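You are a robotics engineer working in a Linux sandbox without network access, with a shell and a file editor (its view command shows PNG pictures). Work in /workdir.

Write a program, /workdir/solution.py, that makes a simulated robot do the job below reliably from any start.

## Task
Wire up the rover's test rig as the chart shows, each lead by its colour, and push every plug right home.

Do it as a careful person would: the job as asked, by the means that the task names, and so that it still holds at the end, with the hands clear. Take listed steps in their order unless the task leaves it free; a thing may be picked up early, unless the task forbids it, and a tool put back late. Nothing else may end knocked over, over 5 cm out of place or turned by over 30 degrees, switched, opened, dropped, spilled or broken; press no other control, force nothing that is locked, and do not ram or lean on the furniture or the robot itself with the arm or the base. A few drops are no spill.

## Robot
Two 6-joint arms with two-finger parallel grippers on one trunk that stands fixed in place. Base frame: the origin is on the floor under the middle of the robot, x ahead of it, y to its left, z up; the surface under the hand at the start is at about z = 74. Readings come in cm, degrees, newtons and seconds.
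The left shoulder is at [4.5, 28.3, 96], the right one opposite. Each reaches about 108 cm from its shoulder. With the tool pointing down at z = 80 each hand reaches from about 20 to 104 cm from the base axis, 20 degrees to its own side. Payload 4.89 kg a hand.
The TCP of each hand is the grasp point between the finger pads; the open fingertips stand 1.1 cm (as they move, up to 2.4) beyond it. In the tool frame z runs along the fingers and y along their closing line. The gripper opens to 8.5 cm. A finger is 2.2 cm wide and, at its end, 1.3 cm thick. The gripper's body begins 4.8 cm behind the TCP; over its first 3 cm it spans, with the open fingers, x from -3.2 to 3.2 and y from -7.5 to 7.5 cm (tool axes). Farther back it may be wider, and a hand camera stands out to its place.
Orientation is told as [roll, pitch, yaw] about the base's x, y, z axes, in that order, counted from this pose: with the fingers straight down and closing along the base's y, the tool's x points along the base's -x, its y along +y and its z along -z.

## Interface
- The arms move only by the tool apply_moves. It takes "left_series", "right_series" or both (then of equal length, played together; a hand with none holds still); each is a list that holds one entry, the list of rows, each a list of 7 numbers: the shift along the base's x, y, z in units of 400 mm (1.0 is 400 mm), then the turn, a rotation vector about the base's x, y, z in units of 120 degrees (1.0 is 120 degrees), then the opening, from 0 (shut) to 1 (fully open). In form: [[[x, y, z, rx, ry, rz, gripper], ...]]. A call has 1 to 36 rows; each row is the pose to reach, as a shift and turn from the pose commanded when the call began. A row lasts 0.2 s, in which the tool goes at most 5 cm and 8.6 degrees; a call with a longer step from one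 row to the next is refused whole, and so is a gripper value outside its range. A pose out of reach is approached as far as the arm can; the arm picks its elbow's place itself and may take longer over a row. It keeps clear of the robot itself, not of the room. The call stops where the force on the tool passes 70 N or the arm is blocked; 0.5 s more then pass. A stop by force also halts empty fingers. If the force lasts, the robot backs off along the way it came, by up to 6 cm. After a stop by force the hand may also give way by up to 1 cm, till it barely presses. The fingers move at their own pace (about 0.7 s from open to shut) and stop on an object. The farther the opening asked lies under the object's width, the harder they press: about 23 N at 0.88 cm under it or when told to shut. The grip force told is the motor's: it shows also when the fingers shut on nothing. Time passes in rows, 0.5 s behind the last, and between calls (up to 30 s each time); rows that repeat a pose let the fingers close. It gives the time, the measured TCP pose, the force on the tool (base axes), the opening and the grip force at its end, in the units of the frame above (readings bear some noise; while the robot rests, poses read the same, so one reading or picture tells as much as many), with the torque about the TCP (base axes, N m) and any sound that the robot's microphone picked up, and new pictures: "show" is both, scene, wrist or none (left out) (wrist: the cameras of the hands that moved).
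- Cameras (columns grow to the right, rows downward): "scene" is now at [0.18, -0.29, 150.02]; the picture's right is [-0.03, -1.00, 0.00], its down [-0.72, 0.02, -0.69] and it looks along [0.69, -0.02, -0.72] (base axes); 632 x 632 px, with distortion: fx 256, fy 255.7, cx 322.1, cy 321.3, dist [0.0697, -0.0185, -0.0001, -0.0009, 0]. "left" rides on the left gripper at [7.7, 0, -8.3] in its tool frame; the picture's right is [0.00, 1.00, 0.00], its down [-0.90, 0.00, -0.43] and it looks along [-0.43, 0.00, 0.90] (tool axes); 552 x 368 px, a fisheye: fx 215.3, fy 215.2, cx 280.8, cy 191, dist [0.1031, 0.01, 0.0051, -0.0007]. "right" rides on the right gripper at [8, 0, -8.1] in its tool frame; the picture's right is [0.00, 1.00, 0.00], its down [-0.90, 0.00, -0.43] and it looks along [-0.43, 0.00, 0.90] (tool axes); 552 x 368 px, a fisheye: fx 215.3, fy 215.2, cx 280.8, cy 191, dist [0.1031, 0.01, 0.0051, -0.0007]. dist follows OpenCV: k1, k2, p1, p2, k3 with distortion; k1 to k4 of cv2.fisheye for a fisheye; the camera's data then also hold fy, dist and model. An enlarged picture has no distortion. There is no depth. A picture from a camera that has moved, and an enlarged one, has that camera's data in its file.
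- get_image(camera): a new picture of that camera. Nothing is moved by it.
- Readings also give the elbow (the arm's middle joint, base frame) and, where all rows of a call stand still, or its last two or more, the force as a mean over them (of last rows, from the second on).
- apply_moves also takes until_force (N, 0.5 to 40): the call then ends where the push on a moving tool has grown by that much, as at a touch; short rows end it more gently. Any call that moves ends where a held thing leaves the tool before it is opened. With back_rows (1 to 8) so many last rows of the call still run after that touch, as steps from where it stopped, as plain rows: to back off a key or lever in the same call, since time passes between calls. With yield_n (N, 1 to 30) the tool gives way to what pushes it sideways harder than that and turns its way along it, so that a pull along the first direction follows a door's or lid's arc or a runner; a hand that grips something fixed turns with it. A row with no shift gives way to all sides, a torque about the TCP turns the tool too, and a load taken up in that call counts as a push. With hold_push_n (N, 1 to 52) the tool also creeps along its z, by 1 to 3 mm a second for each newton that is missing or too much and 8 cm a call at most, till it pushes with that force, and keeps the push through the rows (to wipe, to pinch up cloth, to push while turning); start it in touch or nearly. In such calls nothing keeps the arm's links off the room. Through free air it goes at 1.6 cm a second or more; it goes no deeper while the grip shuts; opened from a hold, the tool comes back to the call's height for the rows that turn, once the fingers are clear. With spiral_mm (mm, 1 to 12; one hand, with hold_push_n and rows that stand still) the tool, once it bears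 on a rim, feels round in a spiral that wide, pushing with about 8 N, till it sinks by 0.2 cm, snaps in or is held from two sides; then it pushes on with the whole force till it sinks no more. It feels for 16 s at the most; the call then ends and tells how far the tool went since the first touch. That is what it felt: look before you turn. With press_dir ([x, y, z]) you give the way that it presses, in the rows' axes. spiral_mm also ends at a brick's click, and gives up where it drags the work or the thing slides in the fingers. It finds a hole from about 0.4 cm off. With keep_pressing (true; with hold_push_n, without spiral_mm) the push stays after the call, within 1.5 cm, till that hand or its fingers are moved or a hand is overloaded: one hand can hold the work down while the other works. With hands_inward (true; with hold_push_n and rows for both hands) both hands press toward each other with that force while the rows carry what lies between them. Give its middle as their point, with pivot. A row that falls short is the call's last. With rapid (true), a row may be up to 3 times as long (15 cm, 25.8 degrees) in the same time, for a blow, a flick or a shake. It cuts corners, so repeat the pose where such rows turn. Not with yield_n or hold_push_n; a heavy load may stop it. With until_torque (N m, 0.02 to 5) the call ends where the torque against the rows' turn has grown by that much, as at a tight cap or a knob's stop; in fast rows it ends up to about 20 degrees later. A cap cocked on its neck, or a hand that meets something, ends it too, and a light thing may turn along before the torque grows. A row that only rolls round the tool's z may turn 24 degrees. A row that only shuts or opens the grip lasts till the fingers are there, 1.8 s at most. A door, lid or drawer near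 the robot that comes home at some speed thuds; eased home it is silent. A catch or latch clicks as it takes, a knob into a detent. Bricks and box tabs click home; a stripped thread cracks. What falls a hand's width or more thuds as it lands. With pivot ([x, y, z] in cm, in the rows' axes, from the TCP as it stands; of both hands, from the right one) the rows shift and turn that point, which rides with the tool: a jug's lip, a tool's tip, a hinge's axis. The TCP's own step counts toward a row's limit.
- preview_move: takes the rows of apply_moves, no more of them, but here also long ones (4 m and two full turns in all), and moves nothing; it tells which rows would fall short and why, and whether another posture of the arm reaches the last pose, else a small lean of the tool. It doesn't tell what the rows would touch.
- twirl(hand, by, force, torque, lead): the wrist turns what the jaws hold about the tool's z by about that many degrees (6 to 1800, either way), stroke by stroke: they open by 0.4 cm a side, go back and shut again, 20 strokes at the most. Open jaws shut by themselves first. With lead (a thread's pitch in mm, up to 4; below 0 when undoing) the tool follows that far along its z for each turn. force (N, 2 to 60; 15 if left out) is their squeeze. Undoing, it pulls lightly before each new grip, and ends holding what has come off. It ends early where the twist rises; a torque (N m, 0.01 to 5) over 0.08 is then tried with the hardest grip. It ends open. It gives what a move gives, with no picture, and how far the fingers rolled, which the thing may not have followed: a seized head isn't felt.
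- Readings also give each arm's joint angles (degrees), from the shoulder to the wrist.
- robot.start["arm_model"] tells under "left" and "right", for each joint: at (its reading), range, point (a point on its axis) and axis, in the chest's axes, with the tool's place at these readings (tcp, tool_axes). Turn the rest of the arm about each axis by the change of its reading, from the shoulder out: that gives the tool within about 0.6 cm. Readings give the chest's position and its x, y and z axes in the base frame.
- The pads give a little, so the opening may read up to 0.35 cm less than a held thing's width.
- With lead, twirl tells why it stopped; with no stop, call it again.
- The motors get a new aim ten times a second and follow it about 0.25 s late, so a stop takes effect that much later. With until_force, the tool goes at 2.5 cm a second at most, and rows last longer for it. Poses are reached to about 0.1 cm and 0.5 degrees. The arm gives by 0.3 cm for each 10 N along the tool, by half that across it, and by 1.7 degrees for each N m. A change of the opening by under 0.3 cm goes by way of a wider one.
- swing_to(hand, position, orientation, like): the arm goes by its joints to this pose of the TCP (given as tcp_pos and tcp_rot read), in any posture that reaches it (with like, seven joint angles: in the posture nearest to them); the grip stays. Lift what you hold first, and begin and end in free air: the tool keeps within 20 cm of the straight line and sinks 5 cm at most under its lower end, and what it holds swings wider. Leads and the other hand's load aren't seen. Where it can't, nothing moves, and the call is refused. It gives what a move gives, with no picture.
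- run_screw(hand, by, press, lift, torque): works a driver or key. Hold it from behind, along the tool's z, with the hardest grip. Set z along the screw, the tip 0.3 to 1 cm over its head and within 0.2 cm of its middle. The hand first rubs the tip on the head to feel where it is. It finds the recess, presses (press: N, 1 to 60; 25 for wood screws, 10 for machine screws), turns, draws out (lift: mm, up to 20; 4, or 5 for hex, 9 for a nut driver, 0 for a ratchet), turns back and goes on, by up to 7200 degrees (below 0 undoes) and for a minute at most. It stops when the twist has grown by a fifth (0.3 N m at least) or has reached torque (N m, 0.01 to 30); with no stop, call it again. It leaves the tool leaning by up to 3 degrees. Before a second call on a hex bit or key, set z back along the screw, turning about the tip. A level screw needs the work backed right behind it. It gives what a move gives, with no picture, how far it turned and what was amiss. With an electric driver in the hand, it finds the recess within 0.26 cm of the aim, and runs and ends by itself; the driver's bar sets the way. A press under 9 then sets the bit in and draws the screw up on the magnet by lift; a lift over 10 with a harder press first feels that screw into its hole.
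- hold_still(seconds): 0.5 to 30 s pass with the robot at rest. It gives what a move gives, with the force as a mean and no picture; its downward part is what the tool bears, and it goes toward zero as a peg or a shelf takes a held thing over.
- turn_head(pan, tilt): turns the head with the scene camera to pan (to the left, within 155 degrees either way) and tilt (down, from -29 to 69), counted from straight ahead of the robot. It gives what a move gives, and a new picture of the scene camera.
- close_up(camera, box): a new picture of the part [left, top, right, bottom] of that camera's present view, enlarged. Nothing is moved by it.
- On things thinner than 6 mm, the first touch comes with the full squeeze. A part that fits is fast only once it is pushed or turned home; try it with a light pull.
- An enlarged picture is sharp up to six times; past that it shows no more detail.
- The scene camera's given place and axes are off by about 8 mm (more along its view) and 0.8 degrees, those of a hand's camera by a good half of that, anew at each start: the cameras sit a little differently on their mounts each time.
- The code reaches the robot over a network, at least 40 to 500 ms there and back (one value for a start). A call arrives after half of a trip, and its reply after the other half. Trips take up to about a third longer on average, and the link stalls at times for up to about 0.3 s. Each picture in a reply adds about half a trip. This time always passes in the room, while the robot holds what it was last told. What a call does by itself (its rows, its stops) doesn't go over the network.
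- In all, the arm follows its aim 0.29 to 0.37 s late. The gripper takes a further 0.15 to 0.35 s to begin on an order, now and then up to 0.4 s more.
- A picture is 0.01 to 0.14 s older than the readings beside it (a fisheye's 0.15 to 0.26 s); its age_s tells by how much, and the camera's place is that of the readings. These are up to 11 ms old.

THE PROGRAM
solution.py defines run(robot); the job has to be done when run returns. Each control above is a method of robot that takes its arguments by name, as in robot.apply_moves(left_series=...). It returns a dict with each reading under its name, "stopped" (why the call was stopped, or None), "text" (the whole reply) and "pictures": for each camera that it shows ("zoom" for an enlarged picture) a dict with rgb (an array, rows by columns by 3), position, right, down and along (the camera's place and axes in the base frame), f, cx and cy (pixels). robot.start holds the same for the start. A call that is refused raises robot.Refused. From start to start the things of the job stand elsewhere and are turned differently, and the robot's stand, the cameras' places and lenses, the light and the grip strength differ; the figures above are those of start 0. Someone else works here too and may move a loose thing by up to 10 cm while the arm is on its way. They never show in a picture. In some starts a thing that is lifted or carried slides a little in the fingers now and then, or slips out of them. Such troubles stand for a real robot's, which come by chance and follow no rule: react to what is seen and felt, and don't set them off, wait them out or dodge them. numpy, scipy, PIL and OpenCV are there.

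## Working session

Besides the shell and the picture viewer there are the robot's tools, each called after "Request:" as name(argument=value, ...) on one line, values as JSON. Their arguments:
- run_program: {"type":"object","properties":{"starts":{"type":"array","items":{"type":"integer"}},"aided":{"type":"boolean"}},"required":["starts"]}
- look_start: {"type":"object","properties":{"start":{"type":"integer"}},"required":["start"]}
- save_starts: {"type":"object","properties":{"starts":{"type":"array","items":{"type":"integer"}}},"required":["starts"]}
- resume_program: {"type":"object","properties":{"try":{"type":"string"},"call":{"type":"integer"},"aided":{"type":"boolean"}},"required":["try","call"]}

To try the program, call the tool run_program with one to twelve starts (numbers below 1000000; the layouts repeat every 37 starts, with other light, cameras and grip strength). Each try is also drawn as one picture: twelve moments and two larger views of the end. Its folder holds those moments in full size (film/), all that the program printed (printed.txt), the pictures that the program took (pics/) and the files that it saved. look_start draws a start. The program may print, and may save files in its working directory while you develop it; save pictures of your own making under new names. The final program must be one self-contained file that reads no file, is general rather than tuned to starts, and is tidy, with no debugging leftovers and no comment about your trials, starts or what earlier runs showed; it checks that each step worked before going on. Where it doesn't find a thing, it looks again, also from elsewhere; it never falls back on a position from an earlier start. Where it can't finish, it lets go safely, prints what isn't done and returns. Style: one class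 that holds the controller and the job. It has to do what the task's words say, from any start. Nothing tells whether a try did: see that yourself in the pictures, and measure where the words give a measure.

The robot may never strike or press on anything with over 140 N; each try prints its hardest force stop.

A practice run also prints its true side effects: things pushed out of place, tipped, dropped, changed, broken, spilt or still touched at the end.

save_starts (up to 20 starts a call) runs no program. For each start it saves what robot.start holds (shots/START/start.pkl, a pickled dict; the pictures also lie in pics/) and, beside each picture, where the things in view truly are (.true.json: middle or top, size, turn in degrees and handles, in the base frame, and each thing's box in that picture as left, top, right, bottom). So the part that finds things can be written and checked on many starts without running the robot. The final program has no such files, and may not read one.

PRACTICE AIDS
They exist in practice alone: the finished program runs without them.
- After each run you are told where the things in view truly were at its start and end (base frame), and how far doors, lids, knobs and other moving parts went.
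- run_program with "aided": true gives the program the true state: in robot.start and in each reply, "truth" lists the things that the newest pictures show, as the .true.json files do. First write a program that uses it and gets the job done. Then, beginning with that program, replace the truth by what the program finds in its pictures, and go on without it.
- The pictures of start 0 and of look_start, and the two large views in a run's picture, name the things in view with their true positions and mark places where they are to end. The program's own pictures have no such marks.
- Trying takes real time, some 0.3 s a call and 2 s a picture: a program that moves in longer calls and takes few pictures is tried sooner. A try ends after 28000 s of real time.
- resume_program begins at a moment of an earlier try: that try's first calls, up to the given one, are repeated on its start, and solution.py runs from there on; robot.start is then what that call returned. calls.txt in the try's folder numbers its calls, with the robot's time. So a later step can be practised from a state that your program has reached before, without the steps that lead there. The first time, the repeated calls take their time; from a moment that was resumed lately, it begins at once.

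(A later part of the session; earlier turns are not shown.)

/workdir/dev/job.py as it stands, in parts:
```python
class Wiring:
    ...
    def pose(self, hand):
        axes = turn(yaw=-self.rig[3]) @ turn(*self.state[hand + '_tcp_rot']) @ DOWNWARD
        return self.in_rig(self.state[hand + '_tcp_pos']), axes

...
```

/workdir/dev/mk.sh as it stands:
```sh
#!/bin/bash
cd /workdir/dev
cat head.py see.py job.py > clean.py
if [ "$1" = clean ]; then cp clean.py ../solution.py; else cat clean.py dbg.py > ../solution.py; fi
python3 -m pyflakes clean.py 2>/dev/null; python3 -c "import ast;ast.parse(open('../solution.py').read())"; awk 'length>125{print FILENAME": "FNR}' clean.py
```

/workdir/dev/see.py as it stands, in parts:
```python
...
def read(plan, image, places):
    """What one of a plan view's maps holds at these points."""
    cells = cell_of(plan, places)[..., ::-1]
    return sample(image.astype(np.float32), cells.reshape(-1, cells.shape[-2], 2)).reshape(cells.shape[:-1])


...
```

```bash
cd /workdir/dev; cat job.py; cat dbg.py
```

```text
class Wiring:
    """Plugs each lead of the test rig into the two sockets that the chart gives for its colour."""

    def __init__(self, robot):
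        self.robot = robot
        self.state = dict(robot.start)
        self.grip = {hand: 1.0 for hand in SIDE}
        self.heard = ''
        self.rig = np.zeros(4)
        self.mount = {camera: np.zeros(6) for camera in ('left', 'right', 'scene')}
        self.lens = {camera: self.as_view(picture) for camera, picture in robot.start['pictures'].items()}
        self.eye = {}
        for hand in SIDE:
            place, axes = self.pose(hand)
            self.eye[hand] = ((self.lens[hand]['position'] - place) @ axes, self.lens[hand]['axes'] @ axes)
        self.sightings = []
        self.grey = {}
        self.table = None
        self.bight = {}
        self.plugs = {}
        self.seated = set()
        self.failures = dict.fromkeys(SOCKETS, 0)
        self.random = np.random.default_rng(0)

    # Moving

    def in_rig(self, place):
        return (np.asarray(place, float) - self.rig[:3]) @ turn(yaw=self.rig[3])

    def pose(self, hand):
        axes = turn(yaw=-self.rig[3]) @ turn(*self.state[hand + '_tcp_rot']) @ DOWNWARD
        return self.in_rig(self.state[hand + '_tcp_pos']), axes

    def gap(self, hand):
        return self.state[hand + '_finger_gap']

    def force(self, hand):
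        return np.array(self.state[hand + '_contact_force']) @ turn(yaw=self.rig[3])

    def reach_left(self, hand, place, axes):
        """By how much a hand could reach beyond this pose."""
        axis = np.add(self.robot.start['arm_model'][hand]['point'][0], self.robot.start['chest position'])
        return REACH - np.linalg.norm((place - WRIST * axes[:, 2] - self.in_rig(axis))[..., :2], axis=-1)

    def choose_hand(self, *poses):
        """The hand and the least lean that reach all these (place, yaw) pairs, or None."""
        for lean in (0, 7, 14):
            spare = {hand: min(self.reach_left(hand, place, tool_axes(yaw, lean)) for place, yaw in poses)
                     for hand in SIDE}
            if max(spare.values()) > 0:
                return max(spare, key=spare.get), lean
        return None

    def play(self, hand, rows, **options):
        """Play rows of shift, turn and opening; tell whether they ran to their end."""
        to_base = turn(yaw=self.rig[3])
        for first in range(0, len(rows), 36):
            part = np.array(rows[first:first + 36], float)
            before = np.array(rows[first - 1], float) if first else np.zeros(7)
            spin = Rotation.from_rotvec(part[:, 3:6], degrees=True) * Rotation.from_rotvec(-before[3:6], degrees=True)
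            part[:, :3] = (part[:, :3] - before[:3]) @ to_base.T / 40
            part[:, 3:6] = spin.as_rotvec(degrees=True) @ to_base.T / 120
            reply = self.robot.apply_moves(**{hand + '_series': [part.tolist()]}, **options)
            self.state.update(reply)
            self.heard += ''.join(line for line in reply['text'].split('\n') if line.startswith('heard'))
            if reply['stopped']:
                return False
        return True

    def move(self, hand, *path, axes=None, gap=None, step=3.0, rest=0, **options):
        """Go through the points of a path in straight lines, turning to the given axes on its longest leg."""
        place, now = self.pose(hand)
        if gap is not None:
            self.grip[hand] = gap / 8.5
        spin = np.zeros(3) if axes is None else Rotation.from_matrix(axes @ now.T).as_rotvec(degrees=True)
        corners = np.array([place, *(path or [place])], float) - place
        legs = np.diff(corners, axis=0)
        turning = int(np.argmax(np.linalg.norm(legs * [1, 1, 0.01], axis=1)))
        rows = []
        for k, leg in enumerate(legs):
            count = np.ceil(max(1, np.linalg.norm(leg) / step, np.linalg.norm(spin) / 7 * (k == turning)))
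            rows += [[*(corners[k] + share * leg), *(spin * np.clip(k - turning + share, 0, 1)), self.grip[hand]]
                     for share in np.arange(1, count + 1) / count]
        return self.play(hand, rows + rows[-1:] * rest, **options)

    def shift(self, hand, by, **options):
        return self.move(hand, self.pose(hand)[0] + by, **options)

    def settle(self, hand, place, axes):
        """Take out what a move has left undone; tell whether the hand is there."""
        for _ in range(3):
            now, now_axes = self.pose(hand)
            miss = np.linalg.norm(place - now)
            if miss > 1.5 or (miss < 0.04 and Rotation.from_matrix(axes @ now_axes.T).magnitude() < 0.008):
                break
            self.move(hand, place, axes=axes, step=0.5, rest=1)
        return np.linalg.norm(place - self.pose(hand)[0]) < 0.2

    def travel(self, hand, place, axes, height=10.0, **options):
        """Go to a pose, keeping at least so high over the table on the way."""
        ends = [end + (height - end[2]) * UP for end in (self.pose(hand)[0], place) if end[2] < height - 0.1]
        return self.move(hand, *ends, place, axes=axes, **options)

    def park(self, hand):
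        place = self.in_rig([52.0, 46.0 * SIDE[hand], TABLE_Z + 26])
        if np.linalg.norm(place - self.pose(hand)[0]) > 2:
            self.travel(hand, place, tool_axes(), height=14, step=4.5)

    def take_hand(self, hand):
        """Leave the space over the table to one hand."""
        for other in SIDE:
            if other != hand:
                self.park(other)

    # Looking

    @staticmethod
    def as_view(picture):
        u, _, v = np.linalg.svd(np.array([picture['right'], picture['down'], picture['along']], float))
        return dict(picture, axes=u @ v, position=np.array(picture['position'], float))

    def close_up(self, camera, places):
        """An enlarged picture that holds the given points, in the base frame and with the camera's given pose."""
        lens = from_rig(self.lens[camera], self.rig)
        if camera in SIDE:
            (place, axes), (offset, own) = self.pose(camera), self.eye[camera]
            lens.update(position=place + axes @ offset, axes=own @ axes.T)
        pixels = project(remount(lens, self.mount[camera]), places)
        size = np.array(lens['rgb'].shape[1::-1])
        low = np.clip(pixels.min(0), 0, size - 30)
        high = np.clip(pixels.max(0), low + 30, size)
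        reply = self.robot.close_up(camera=camera, box=[int(edge) for edge in (*low, *high)])
        return self.as_view(reply['pictures']['zoom'])

    def look(self, camera, places):
        return from_rig(remount(self.close_up(camera, places), self.mount[camera]), self.rig)

    def look_at_grip(self, hand):
        place, axes = self.pose(hand)
        return self.look(hand, place + np.array([[-4.2, 0, -1], [3.2, 0, 2.3], [0, 2.4, 2], [0, -2.4, 2]]) @ axes.T)

    # Finding the rig

    def find_rig(self):
        """Find the rig, then measure it together with the way each camera sits on its mount."""
        for pan in (None, 0, 25, -25):
            if pan is not None:
                self.lens['scene'] = self.as_view(self.robot.turn_head(pan=pan, tilt=45)['pictures']['scene'])
            rig = spot_rig(self.as_view(self.robot.get_image(camera='scene')['pictures']['scene']))
            if rig is not None:
                self.rig, self.sightings = rig, []
                if all(self.calibrate(hand) for hand in SIDE):
                    self.sight('scene', [mouth('GPS unit') + 4 * LEFT, mouth('12 V unit') - 4 * LEFT], 3.6, 0.08)
                    return True
        return False

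    def calibrate(self, hand):
        side, seen = SIDE[hand], 0
        offset, own = self.eye[hand]
        for along, roll, pitch, yaw, away in ((2, 0, -30, 0, 22), (2, 0, -20, -30, 19), (2, 22, -15, 0, 19),
                                              (8, 0, -38, 0, 18), (12, 0, -5, 0, 18), (18, -22, -20, 25, 20)):
            axes = turn(roll * side, pitch, yaw * side) @ DOWNWARD
            right, down, ahead = own @ axes.T
            target = np.array([0, along * side, SOCKET_Z])
            self.travel(hand, target - away * ahead - axes @ offset, axes, height=8, rest=2)
            seen += self.sight(hand, target + 0.55 * away * np.array([right, -right, down, -down]), 1.2 if seen else 3.2)
        self.park(hand)
        return seen >= 4

    def sight(self, camera, places, reach, least=0.25):
        """Find sockets in a new picture, and fit the rig's pose and the cameras' mounts to all that were seen."""
        picture = self.close_up(camera, places)
        found = find_sockets(from_rig(remount(picture, self.mount[camera]), self.rig), reach, least)
        if len(found) < (4 if reach > 1.5 else 2):
            return False
        self.sightings.append((camera, picture, np.array([mouth(s) for s in found]), np.array(list(found.values()))))
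        split = lambda x: dict(zip(self.mount, x[4:].reshape(-1, 6)))

        def misfit(x):
            errors = [(project(from_rig(remount(view, split(x)[name]), x[:4]), mouths) - pixels).ravel()
                      for name, view, mouths, pixels in self.sightings]
            return np.concatenate(errors + [0.5 * x[4:], [0.3 * (x[2] - TABLE_Z)]])

        rough = least_squares(misfit, np.concatenate([self.rig, *self.mount.values()])).x
        fitted = least_squares(misfit, rough, loss='cauchy', f_scale=0.7).x
        self.rig, self.mount = fitted[:4], split(fitted)
        return True

    # Finding the plugs

    def survey(self):
        """Map the table from the head, with both hands out of the way, and tell each empty socket its plug."""
        self.take_hand(None)
        view = self.look('scene', points([0, 0, -26, -26], [34, -42, 34, -42], 0))
        self.table = plan_view(view, (-33, -48), (0, 40), 0.125)
        self.plugs = {}
        for colour, cable in self.table['cable'].items():
            weight = cable * np.exp(-self.table['grid'][..., 0] / 4) * (cable > 0.6) + 1e-9
            self.bight[colour] = np.average(self.table['grid'][..., 1], weights=weight)
            found = find_plugs(self.table, colour)
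            if sum(plug['score'] > 0.6 for plug in found) > len(self.empty(colour)):
                for socket in self.seated.intersection(CHART[colour]):
                    self.inspect(socket)
            self.pair_up(colour, found)

    def search(self, colour):
        """Look for a lead's loose plugs with the hands, from over each part of the table."""
        found = []
        for along in (22, 6, -12, -30):
            middle = np.array([-13.0, along, 0])
            hand, lean = self.choose_hand((middle, 0)) or (None, 0)
            if hand:
                self.take_hand(hand)
                self.travel(hand, middle + [5, 0, 22], tool_axes(0, lean), gap=8.5, step=4.5, rest=2)
                view = self.look(hand, put(zone((-15, 13), (-15, 15), 0, 2), middle, 0))
                found += find_plugs(plan_view(view, middle[:2] - [20, 16], middle[:2] + [13, 16], 0.1), colour)
        found.sort(key=lambda plug: -plug['score'])
        self.pair_up(colour, found[:1] + [plug for plug in found if distance(plug, found[0]) > 1.5])

    def empty(self, colour):
        return [socket for socket in CHART[colour] if socket not in self.seated]

    def loose(self):
        return [socket for socket in self.plugs if socket not in self.seated]

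    def pair_up(self, colour, found):
        """Share a lead's loose plugs out among its empty sockets, so that it doesn't cross itself."""
        self.plugs.update({socket: dict(colour=colour, place=seat(socket), yaw=0.0)
                           for socket in CHART[colour] if socket in self.seated})
        sockets = self.empty(colour)
        found = sorted(found[:len(sockets)], key=lambda plug: -plug['place'][1])
        if len(found) == 1:
            sockets.sort(key=lambda socket: abs(SOCKETS[socket] - found[0]['place'][1]))
        self.plugs.update(zip(sockets, found))

    # Planning. A cable that is laid over a loose plug, or a plug close beside it, keeps the fingers from it.

    def hemmed_in(self, socket):
        """Whether the rig or another plug leaves the fingers no room at this socket's loose plug."""
        plug = self.plugs[socket]
        return (room_at_face(plug['place'], plug['yaw']) < 0
                or any(crowds(other, plug) for name, other in self.plugs.items() if name != socket))

    def cover(self, socket, place, yaw):
        """The chance that the lead from this socket, once it is plugged in, is in the way of a plug that lies so."""
        bight = self.bight[LEAD[socket]] - SOCKETS[socket]
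        other = self.plugs.get(PARTNER[socket], self.plugs[socket])['place'][1] - SOCKETS[socket]
        drift = 0.14 * bight + 0.17 * other if PARTNER[socket] in self.seated else 0.5 * bight - 0.36 * other
        return chance_of_cover(place, yaw, socket, drift)

    def trouble(self, socket):
        """What speaks against plugging this socket's plug in next."""
        plug = self.plugs[socket]
        cost = sum(self.cover(socket, self.plugs[name]['place'], self.plugs[name]['yaw'])
                   for name in self.loose() if name != socket)
        if PARTNER[socket] in self.loose():  # the other end swings round, and is pushed along if this one comes its way
            other, shift = self.plugs[PARTNER[socket]], SOCKETS[socket] - plug['place'][1]
            cost += 0.6 * ramp(room_at_face(other['place'], other['yaw'] - 2.2 * shift), 3, 0)
            cost += 0.25 * max(shift * np.sign(other['place'][1] - plug['place'][1]), 0)
        for colour, (on_top, beside) in cables_at(self.table, plug).items():
            cost += (0.8 * ramp(on_top, 0.2, 0.7) + 0.1 * ramp(beside, 0.4, 1.5)) * (len(self.empty(colour)) > 0)
        unseen = PARTNER[socket] not in self.plugs
        return cost + 0.3 * self.hemmed_in(socket) + 0.5 * unseen + 0.2 * self.failures[socket]

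    def free_spot(self, socket, yaw, hand, lean):
        """A clear place on the table for this socket's plug, within this hand's reach and one's for the socket."""
        plug = self.plugs[socket]
        spots = zone((-20, -7), (-40, 32), BODY[2], 1.0)
        clutter = np.max(list(around(self.table, plug, 'tint').values()), axis=0)
        room = zone((-2.5, 3.0), (-3.2, 3.2), 0.4, 0.2) @ turn(yaw=yaw).T
        cost = 12 * read(self.table, clutter, spots[:, None] * [1, 1, 0] + room).mean(1)
        cost += 0.04 * np.linalg.norm(spots - plug['place'], axis=1) + 0.02 * np.linalg.norm(spots - seat(socket), axis=1)
        cost += 10 * (self.reach_left(hand, spots, tool_axes(yaw, lean)) < 0)
        cost += 2 * np.array([self.choose_hand((spot, yaw), (seat(socket), 0)) is None for spot in spots])
        if PARTNER[socket] in self.plugs:
            apart = spots - self.plugs[PARTNER[socket]]['place']
            cost += 0.5 * np.maximum(np.linalg.norm(apart, axis=1) - 26, 0)
            cost += ramp(apart[:, 1] * np.sign(SOCKETS[socket] - SOCKETS[PARTNER[socket]]), 5, 0)
        return spots[np.argmin(cost)]
< truncated lines 281-365 >
...elf.random.random(), k, place, yaw))
        _, _, place, yaw = min(choices)
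        if self.pinch(hand, place, tool_axes(facing(yaw), lean), 0.06, gap=1.1):
            if self.gap(hand) > 0.1:
                here, axes = self.pose(hand)
                swing = -np.clip(facing(yaw) / 2, -25, 25)
                goal = here - 5.5 * turn(yaw=facing(yaw) + swing)[:, 0]
                self.move(hand, here + 0.5 * UP, goal + 0.5 * UP, axes=turn(yaw=swing) @ axes, step=0.4, until_force=4)
            self.let_go(hand, gap=1.4)

    def brush(self, hand, socket, plan, axes, middle):
        """Come down beside the cables that run over a plug, and push them aside with the backs of the opening fingers."""
        plug, tries = self.plugs[socket], self.failures[socket]
        offset = turn(yaw=plug['yaw']) @ way_in(plan, plug, min(tries, 3) * self.random.uniform(-1, 1, 3))
        self.move(hand, gap=0)
        if not self.lower(hand, middle + offset, axes, 2 * BODY[2] + 0.12, 0):
            return False
        self.move(hand, tips_at(middle, axes, 2 * BODY[2] + 0.12), gap=0, step=0.3, until_force=4)
        self.move(hand, gap=OPEN)
        self.settle(hand, tips_at(middle, axes, 2 * BODY[2] + 0.12), axes)
        return True

    def grasp(self, hand, lean, socket):
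        """Take a loose plug by its body, and give how it sits in the fingers. If that fails, free it for later."""
        plan = self.hover(hand, lean, socket)
        if plan is None:
            return None
        plug = self.plugs[socket]
        on_top, beside = np.max(list(cables_at(plan, plug).values()), axis=0)
        tangled = on_top > 0.3 or beside > 0.3
        axes, middle = tool_axes(facing(plug['yaw']), lean), plug['place'] - 0.12 * turn(yaw=plug['yaw'])[:, 0]
        if self.hemmed_in(socket) != (self.failures[socket] % 4 == 3):
            self.tow(hand, lean, socket, plan)
            return None
        if tangled and not self.brush(hand, socket, plan, axes, middle):
            return None
        if not self.pinch(hand, middle, axes, 0.48 if tangled else 0.14):
            return None
        place, axes = self.pose(hand)
        held = ((plug['place'] - place) @ axes * [1, 0, 1], tool_axes(0, lean).T)
        if 1.05 < self.gap(hand) <= 1.55:
            self.topple(hand, lean, socket)
            return None
        if self.holds(hand) and facing(plug['yaw']) == plug['yaw']:
            view = self.look_at_grip(hand)
            held = self.refit(hand, plug['colour'], held, view)
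            if tangled:
                plan = plan_view(view, plug['place'][:2] - 6, plug['place'][:2] + 6, 0.06)
                held = held if max(lengths[0] for lengths in cables_at(plan, plug).values()) < 0.8 else None
        if not held or not self.holds(hand):
            self.let_go(hand)
            return None
        if tangled:
            back = place + 0.3 * UP - 2 * turn(yaw=plug['yaw'])[:, 0]
            self.move(hand, place + 0.3 * UP, back, step=0.4, until_force=3)
        return held

    def fetch(self, socket):
        """Take a loose plug to its socket, or to a better place if it can't go there at once. Tell if it is home."""
        lying = (self.plugs[socket]['place'], facing(self.plugs[socket]['yaw']))
        direct = self.choose_hand(lying, (seat(socket), 0))
        hand, lean = direct or self.choose_hand(lying) or (None, 0)
        held = hand and self.grasp(hand, lean, socket)
        if not held:
            return False
        plug, axes = self.plugs[socket], self.pose(hand)[1]
        yaw = 0 if facing(plug['yaw']) == plug['yaw'] else np.copysign(80, plug['yaw'])
        if direct and not yaw and self.insert(hand, socket, held):
            return True
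        if self.holds(hand):
            self.lay_down(hand, self.free_spot(socket, yaw, hand, lean), turn(yaw=yaw - plug['yaw']) @ axes)
        else:
            self.let_go(hand)
        return False

    # Plugging in

    def refit(self, hand, colour, held, view):
        """How the plug sits in the fingers now, given how it sat before: its place and axes in the tool's frame."""
        place, axes = self.pose(hand)
        expected = (place + axes @ held[0], axes @ held[1])
        fit = fit_plug(view, colour, self.grey[hand], *expected, [0.2, 0.15, 0, 0, 0, 0])
        slid = fit_plug(view, colour, self.grey[hand], *expected, [0.5, 0.12, 0.6, 0, 22, 0])
        if slid['fit'] > fit['fit'] + 0.08 or abs(fit['change'][0]) > 0.3:
            fit = slid
        return ((fit['place'] - place) @ axes, axes.T @ fit['axes']) if fit['fit'] > 0.45 else None

    def insert(self, hand, socket, held):
        """Carry the held plug to its socket and push it home. If that fails, the plug stays clear of the socket."""
        colour, target = LEAD[socket], mouth(socket)
        before = lambda gap: target - (BODY[0] + TIP[colour] + gap) * AHEAD - held[1].T @ held[0]
        if not self.travel(hand, before(1.6), held[1].T, height=6.7, step=0.5, until_force=6):
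            return False
        for attempt in range(4):
            self.settle(hand, before(1.6), held[1].T)
            view = self.look_at_grip(hand)
            held = self.holds(hand) and self.refit(hand, colour, held, view)
            if not held or not -0.15 < held[1][0, 2] < 0.4:
                return False
            seen = find_socket(view, socket, 0.45)
            if seen is not None:
                target = mouth(socket) + (seen - mouth(socket)) * [0, 1, 0.5]
            gap = 0.4 if attempt else 0.3
            self.move(hand, before(gap), axes=held[1].T, step=0.5, until_force=8)
            if not self.settle(hand, before(gap), held[1].T):
                return False
            self.heard = ''
            if attempt:
                ahead = turn(yaw=self.rig[3]) @ AHEAD
                self.move(hand, rest=2, hold_push_n=17, spiral_mm=5, press_dir=ahead.tolist())
            else:
                self.move(hand, before(-TIP[colour] - 0.5), step=0.15, until_force=16)
            place, axes = self.pose(hand)
            depth = (place + axes @ (held[0] + held[1][:, 0] * (BODY[0] + TIP[colour])))[0]
            if 'snap' in self.heard or depth > 0.55:
                self.press_home(hand)
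                return True
            self.shift(hand, -AHEAD, step=0.3)
            self.move(hand, before(1.6), axes=held[1].T, step=0.5)
        return False

    def press_home(self, hand):
        """Push the held plug against its stop, take the load off it and let go."""
        self.shift(hand, 1.2 * AHEAD, step=0.1, until_force=max(4, 20 + min(self.force(hand)[0], 0)))
        for _ in range(2):
            if np.linalg.norm(self.force(hand)) > 3:
                self.shift(hand, self.force(hand) * [0.015, 0.015, 0.025], rest=1)
        self.let_go(hand)

    def inspect(self, socket):
        """Look at a plug in its socket; unless it is plainly home, straighten it and push it again. Tell if it is in."""
        hand, lean = self.choose_hand((seat(socket), 0))
        self.take_hand(hand)
        for attempt in range(3):
            self.travel(hand, seat(socket) + [-2.5, 0, 6.5], tool_axes(0, 28), height=11, gap=OPEN, step=4.5, rest=2)
            view = self.look(hand, seat(socket) + points([2.5, -6, 0, 0], [0, 0, 3.5, -3.5], 0))
            fit = fit_plug(view, LEAD[socket], self.grey.get(hand, self.table['grey']), seat(socket), np.eye(3),
                           [0.4, 0.12, 0.05, 0, 6, 5], pivot=BODY[0])
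            depth, pitch, yaw = fit['change'][[0, 4, 5]]
            if fit['fit'] < 0.4:
                break
            if depth > -0.15 - 0.05 * attempt and max(abs(pitch), abs(yaw)) < 3.5 + 2 * attempt:
                return True
            if self.pinch(hand, fit['place'] - 0.2 * AHEAD, tool_axes(0, lean), fit['place'][2] - 0.5):
                nose, (place, axes) = mouth(socket) + depth * AHEAD, self.pose(hand)
                self.move(hand, nose + turn(pitch=-pitch) @ (place - nose), axes=turn(pitch=-pitch) @ axes, step=0.1)
                self.press_home(hand)
        self.seated.discard(socket)
        return False

    # The job

    def wire(self):
        for _ in range(60):
            self.survey()
            if not self.loose():
                for colour in filter(self.empty, CHART):
                    self.search(colour)
            socket = min((socket for socket in self.loose() if self.failures[socket] < 12), key=self.trouble, default=None)
            if socket is None:
                if all([self.inspect(socket) for socket in SOCKETS if socket in self.seated]):
                    return
            elif self.fetch(socket):
                self.seated.add(socket)
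            else:
                self.failures[socket] += 1

    def do_job(self):
        try:
            self.take_hand(None)
            if self.find_rig():
                self.wire()
            else:
                print('The rig was not found.')
        except self.robot.Refused as refusal:
            print('A move was refused:', refusal)
        for hand in SIDE:
            if self.grip[hand] == 0:
                self.shift(hand, (2.6 - self.pose(hand)[0][2]) * UP, step=0.4, until_force=3)
                self.let_go(hand)
            self.park(hand)
        missing = [f'{LEAD[socket]} lead in {socket}' for socket in SOCKETS if socket not in self.seated]
        print('Not done: ' + ', '.join(missing) if missing else 'All ten plugs are home.')


def run(robot):
    Wiring(robot).do_job()


import pickle, sys, traceback
np.set_printoptions(precision=2,suppress=True,linewidth=250)
LOG=open('log.txt','w',buffering=1)
def fmt(a):
    if isinstance(a,dict):
        if 'tint' in a or 'rgb' in a: return '<pic>'
        if 'yaw' in a: return '%s%s y%.0f s%.2f'%(a['colour'][0],a['place'][:2],a['yaw'],a.get('score',9))
        if 'fit' in a: return 'fit%.2f %s'%(a['fit'],a['change'])
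        return '{'+' '.join('%s:%s'%(k,fmt(v)) for k,v in a.items())+'}'
    if isinstance(a,(tuple,list)): return '('+' '.join(map(fmt,a))+')'
    if isinstance(a,np.ndarray) and a.size>12: return '<arr>'
    if isinstance(a,np.ndarray) and a.shape==(3,3): return 'R%s'%Rotation.from_matrix(a if a[2,2]>0 else a@DOWNWARD).as_euler('xyz',degrees=True).round(1)
    if isinstance(a,float): return '%.2f'%a
    return str(a)
class Spy:
    def __init__(s,robot,w): s.r=robot; s.w=w; s.start=robot.start; s.Refused=robot.Refused; s.calls=0
    def __getattr__(s,name):
        def call(**k):
            r=getattr(s.r,name)(**k); s.calls+=1
            if r.get('truth'): s.w.tr=r['truth']
            heard=[l for l in r['text'].split('\n') if l.startswith('heard')]
            if name=='apply_moves':
                h='left' if 'left_series' in k else 'right'; s.w.state.update(r)
                opts={a:b for a,b in k.items() if 'series' not in a and a!='press_dir'}
                if r['stopped'] or heard or 'spiral_mm' in k or k.get('until_force',0)>9:
                    s.w.log('     mv',h[0],opts,s.w.pose(h),'F',s.w.force(h),'gap',s.w.gap(h),str(r['stopped'])[:110],*heard)
            return r
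        return call
class Dbg(Wiring):
    n=0; tr=None
    def __init__(s,robot): Wiring.__init__(s,Spy(robot,s))
    def log(s,*a): print('%4.0f c%d'%(s.state['time_s'],s.robot.calls),*map(fmt,a),file=LOG)
    def true_plugs(s):
        out=[]
        for t in s.tr or []:
            if t['name'].endswith(' plug'):
                c=t['name'].split()[0]; y=t.get('yaw',0)+90
                out.append(dict(colour=c,yaw=y-s.rig[3],score=t.get('tilt',0),place=s.in_rig(np.array(t['centre'])+turn(yaw=y)[:,0]*(0.5-TIP[c]/2))))
        return out
    def near(s,c,p):
        T=[t for t in s.true_plugs() if t['colour']==c]
        if not T: return ''
        t=min(T,key=lambda t:np.linalg.norm(t['place']-p))
        return 'err%s tyaw%.0f tilt%.0f'%(p-t['place'],t['yaw'],t['score'])
    def look(s,camera,places):
        v=Wiring.look(s,camera,places); s.n+=1
        f=sys._getframe(1); tag=f.f_code.co_name
        if tag=='look_at_grip': tag=f.f_back.f_code.co_name
        d=dict(v,camera=camera,plugs=s.true_plugs(),tcp={h:s.pose(h) for h in SIDE},seated=set(s.seated),rig=s.rig,grey=dict(s.grey),rgb=cv2.imencode('.png',v['rgb'])[1])
        pickle.dump(d,open('%03d_%s.pkl'%(s.n,tag),'wb')); s.log('   pic',s.n,tag)
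        return v
    def sight(s,camera,*a):
        r=Wiring.sight(s,camera,*a)
        if camera=='scene' or not r: s.log('sight',camera,r,len(s.sightings[-1][2]) if r else 0,s.rig,s.mount)
        return r
    def survey(s):
        Wiring.survey(s); L=[s.plugs[k] for k in s.loose()]
        e=[min([np.linalg.norm((t['place']-p['place'])[:2]) for t in s.true_plugs() if t['colour']==p['colour']],default=-1) for p in L]
        s.log('survey',len(s.seated),L,np.array(e).round(1))
    def fetch(s,k):
        s.log('PLAN',(k,),s.plugs[k],{a:float(s.cover(k,s.plugs[a]['place'],s.plugs[a]['yaw'])) for a in s.loose() if a!=k and s.cover(k,s.plugs[a]['place'],s.plugs[a]['yaw'])>.2})
        r=Wiring.fetch(s,k); s.log('  fetch ->',r); return r
    def trouble(s,k):
        t=Wiring.trouble(s,k)
        if STRESS: t-=3*sum(s.cover(k,s.plugs[a]['place'],s.plugs[a]['yaw']) for a in s.loose() if a!=k)
        return t
    def hover(s,hand,lean,socket):
        r=Wiring.hover(s,hand,lean,socket); p=s.plugs[socket]
        if r: s.log('  hover',hand,lean,p,s.near(p['colour'],p['place']),{c:l for c,l in cables_at(r,p).items() if l.max()>.1},'hem'*bool(s.hemmed_in(socket)))
        else: s.log('  hover lost')
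        return r
    def refit(s,hand,colour,held,view):
        r=Wiring.refit(s,hand,colour,held,view); p,A=s.pose(hand)
        s.log('  refit',r,s.near(colour,p+A@r[0]) if r else '')
        return r
def _wrap(name,pre):
    def f(s,*a,**k):
        if pre: s.log(name.upper(),*a,*k.values())
        r=getattr(Wiring,name)(s,*a,**k)
        s.log('  '+name,*([] if pre else a),'->',r,*([s.gap(a[0]),s.pose(a[0])[0]] if name in('pinch','press_home') else []))
        return r
    setattr(Dbg,name,f)
for n in ('tow','brush','lay_down','topple','search','inspect'): _wrap(n,1)
for n in ('pinch','free_spot','press_home'): _wrap(n,0)
def _wrapf(name):
    g=globals()[name]
    def f(*a,**k):
        r=g(*a,**k)
        if sys._getframe(1).f_code.co_name!='find_sockets' and W[0].table is not None: W[0].log('     '+name,r if name=='fit_plug' or r is None else r-mouth(a[1]))
        return r
    globals()[name]=f
W=[None]
_wrapf('fit_plug'); _wrapf('find_socket')
_way=way_in
def way_in(*a): r=_way(*a); W[0].log('   way',r); return r
STRESS=False
def run(robot):
    W[0]=w=Dbg(robot)
    try: w.do_job()
    except Exception: w.log(traceback.format_exc()); print(traceback.format_exc()[-600:]); return
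    w.look('scene',points([0,0,-26,-26],[34,-42,34,-42],0))
    w.log('END',w.failures,[(t['colour'][0],t['place'],round(t['yaw']),t['score']) for t in w.true_plugs()])
    print('t=%.0f'%w.state['time_s'],{k:v for k,v in w.failures.items() if v})
```

```bash
cd /workdir/dev; sed -n 278,370p job.py; cat acts.py; cat story.py; cat brief.sh
```

```text
            cost += 0.5 * np.maximum(np.linalg.norm(apart, axis=1) - 26, 0)
            cost += ramp(apart[:, 1] * np.sign(SOCKETS[socket] - SOCKETS[PARTNER[socket]]), 5, 0)
        return spots[np.argmin(cost)]

    # Handling a plug

    def hover(self, hand, lean, socket):
        """Look at a loose plug from close above and note how it lies now. Gives the plan view, or None."""
        self.take_hand(hand)
        for _ in range(3):
            plug = self.plugs[socket]
            yaw = facing(plug['yaw'])
            self.travel(hand, plug['place'] + 8.5 * UP, tool_axes(yaw, lean), height=9, gap=OPEN, step=4.5, rest=2)
            view = self.look(hand, put(points([4, -10, 0, 0], [0, 0, 6, -6], 0), plug['place'], yaw))
            plan = plan_view(view, plug['place'][:2] - 12, plug['place'][:2] + 12, 0.06)
            self.grey[hand] = plan['grey']
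            found = min(find_plugs(plan, plug['colour']), key=lambda other: distance(other, plug), default=None)
            if found is None or distance(found, plug) > 4:
                return None
            self.plugs[socket] = found
            if distance(found, plug) < 1.2 and abs(facing(found['yaw']) - yaw) < 20:
                if facing(found['yaw']) == found['yaw']:
                    fit = fit_plug(view, plug['colour'], plan['grey'], found['place'], turn(yaw=found['yaw']),
                                   [0.2, 0.2, 0, 0, 0, 4])
                    if fit['fit'] > 0.45:
                        found.update(place=fit['place'], yaw=found['yaw'] + fit['change'][5])
                return plan
        return None

    def lower(self, hand, place, axes, clearance, gap):
        """Bring the fingertips down over a point till they are so high above the table. Tell whether they got there."""
        goal = tips_at(place, axes, clearance)
        if np.linalg.norm((goal - self.pose(hand)[0])[:2]) > 0.3:
            self.travel(hand, goal + 2.8 * UP, axes, height=min(self.pose(hand)[0][2], 9), gap=gap, step=2)
            self.settle(hand, goal + 2.8 * UP, axes)
        self.move(hand, goal, axes=axes, gap=gap, step=0.4, until_force=4)
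        if np.linalg.norm(self.pose(hand)[0] - goal) > 0.45:
            self.let_go(hand, gap)
            return False
        return True

    def pinch(self, hand, place, axes, clearance, gap=OPEN):
        """Shut the fingers round a point, with their tips so high above the table."""
        return self.lower(hand, place, axes, clearance, gap) and self.move(hand, gap=0)

    def holds(self, hand):
        return 1.55 < self.gap(hand) < 2.05

    def let_go(self, hand, gap=OPEN):
        """Open the fingers and lift them clear, giving way to a cable that hangs on them till it drops off."""
        self.move(hand, gap=gap)
        for _ in range(4):
            self.shift(hand, (12 - self.pose(hand)[0][2]) * UP, step=0.5, rest=2, until_force=3)
            pull = self.force(hand) * [1, 1, 0]
            if np.linalg.norm(pull) > 2:
                self.shift(hand, 2 * pull / np.linalg.norm(pull), step=0.4, until_force=3)
            elif self.pose(hand)[0][2] > 11:
                break

    def lay_down(self, hand, place, axes):
        """Carry the held plug over a place, lower it till it touches the table and let go."""
        self.travel(hand, place * [1, 1, 0] + 6.5 * UP, axes, height=6.5, step=0.5, until_force=6)
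        self.move(hand, tips_at(place, axes, 0.15)[2] * UP + self.pose(hand)[0] * [1, 1, 0], step=0.3, until_force=3)
        self.let_go(hand)

    def topple(self, hand, lean, socket):
        """Lay a plug that was grasped on its edge down flat."""
        spot = self.free_spot(socket, 0, hand, lean)
        self.travel(hand, spot + 6 * UP, tool_axes(0, lean), height=6.5, step=0.5, until_force=6)
        self.move(hand, axes=turn(roll=-46 * SIDE[hand]) @ tool_axes(0, lean))
        self.shift(hand, -6 * UP, step=0.4, until_force=3)
        self.shift(hand, 0.5 * UP)
        self.move(hand, gap=2.4)
        self.shift(hand, 4 * UP - 5 * self.pose(hand)[1][:, 2])

    def tow(self, hand, lean, socket, plan):
        """Draw a plug that can't be grasped back by its own cable."""
        plug = self.plugs[socket]
        own = plan['tint'][plug['colour']]
        others = np.max([tint for colour, tint in plan['tint'].items() if colour != plug['colour']], 0)
        fingers = zone((-1.2, 1.2), (-1.9, 1.9), 0)
        flanks, between = fingers[abs(fingers[:, 1]) > 0.6], fingers[abs(fingers[:, 1]) < 0.8]
        choices = []
        for k, (place, yaw) in list(enumerate(trace_cable(plan, plug)))[3:]:
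            on = lambda image, shape: read(plan, image, put(shape + place[2] * UP, place, yaw)).mean()
            cost = (10 * on(others, between) + 5 * on(others, fingers) + 5 * on(own, flanks) + ramp(place[0], -6, -4)
                    + 2 * (1 - on(own, zone((-1, 1), (0, 0), 0))) + 0.04 * k)
            choices.append((cost + 0.2 * self.failures[socket] * self.random.random(), k, place, yaw))
        _, _, place, yaw = min(choices)
        if self.pinch(hand, place, tool_axes(facing(yaw), lean), 0.06, gap=1.1):
            if self.gap(hand) > 0.1:
                here, axes = self.pose(hand)
                swing = -np.clip(facing(yaw) / 2, -25, 25)
import sys,re
def acts(run):
    out=[]; cur=None
    for l in open('/workdir/runs/%s/log.txt'%run):
        m=re.search(r'pic (\d+) survey',l)
        if m: cur=[m.group(1)]; out.append(cur); continue
        if cur is None: continue
        b=re.sub(r' +',' ',l.split(None,2)[2].strip()) if len(l.split(None,2))>2 else ''
        if b.startswith('PLAN'): cur.append(re.sub(r'\[ ','[',b[5:]).replace(' None',''))
        elif b.startswith('hover'): cur.append('hov'+(b[b.index('{'):] if '{' in b else ' lost'))
        elif b.startswith('FETCH') and 'False' in b: cur.append(b)
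        elif b.startswith(('UNPLUG','TOPPLE','SEARCH')): cur.append(b)
        elif b.startswith('tow ->'): cur.append('tow='+b[7:])
        elif b.startswith('pinch'): m=re.search(r'-> (\w+) ([\d.]+)',b); cur.append('p%s%s'%(m.group(1)[0],m.group(2)))
        elif b.startswith('free_spot'): cur.append('spot'+b[b.index('->')+2:].replace(' 0.65',''))
        elif b.startswith('inspect') and 'False' in b: cur.append('inspFalse')
        elif b.startswith('mv') and ('force:6' in b or 'force:30' in b or 'thud' in b or 'pop' in b or 'spiral' in b or 'force:8' in b):
            cur.append('<%s%s>'%(re.search(r'\{(.*?)\}',b).group(1).replace('until_force:','F'),''.join(' '+w for w in ('STOP'*('stopped' in b),'pop'*('pop' in b),'thud'*('thud' in b),'snap'*('snap' in b)) if w)))
        elif b.startswith('press_home'): cur.append('HOME')
    return out
if __name__=='__main__':
    A=acts(sys.argv[1]); A=eval('A[%s]'%sys.argv[2]) if len(sys.argv)>2 else A
    for a in A: print(' '.join(a)[:330])
exec(open('/workdir/dev/tl.py').read())
import glob
def ortho(v,low=(-27,-38),high=(4,30),cell=.14,z=.65):
    g=points(np.arange(low[0],high[0],cell)[:,None],np.arange(low[1],high[1],cell),z)
    return np.clip(sample(v['rgb'],project(v,g))[::-1,::-1]*1.4,0,255).astype(np.uint8)
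if __name__=='__main__':
    F=sorted(glob.glob('/workdir/runs/%s/*_survey.pkl'%sys.argv[1]))+glob.glob('/workdir/runs/%s/*_run.pkl'%sys.argv[1])
    F=eval('F[%s]'%sys.argv[2]) if len(sys.argv)>2 else F
    sheet([ortho(lv(f)) for f in F],'/workdir/dev/o.png',cols=4,labels=[f.split('/')[-1][:3] for f in F])
#!/bin/bash
# brief.sh run_dir  : compact story
grep -v "pic \|fit_plug\|press_home\|fetch ->\|find_socket\|until_force:[0-9]*\.[0-9]\|-> None$" /workdir/runs/$1/log.txt | sed -e 's/survey \([0-9]*\) .*/survey \1/' -e 's/stopped in row \([0-9]*\) ([a-z]* hand):/STOP\1/' -e 's/the force on the tool changed by as much as was asked; the comm[a-z ]*/force/' -e 's/<pic>//' -e 's/  */ /g' | cut -c1-${2:-200}
```

```bash
cd /workdir/dev; python3 - <<'E'
s=open('job.py').read()
s=s.replace("if np.linalg.norm((goal - self.pose(hand)[0])[:2]) > 0.3:","if self.pose(hand)[0][2] > goal[2] + 2:")
open('job.py','w').write(s)
s=open('acts.py').read()
s=s.replace("elif b.startswith(('UNPLUG','TOPPLE','SEARCH')): cur.append(b)","elif b.startswith(('UNPLUG','TOPPLE','SEARCH')): cur.append(b)\n        elif b.startswith('way'): cur.append(b)\n        elif b.startswith('brush ->'): cur.append('brush='+b[9:10])\n        elif b.startswith('TOW'): cur.append('TOW')")
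open('acts.py','w').write(s)
E
./mk.sh
```

```text
(no output)
```

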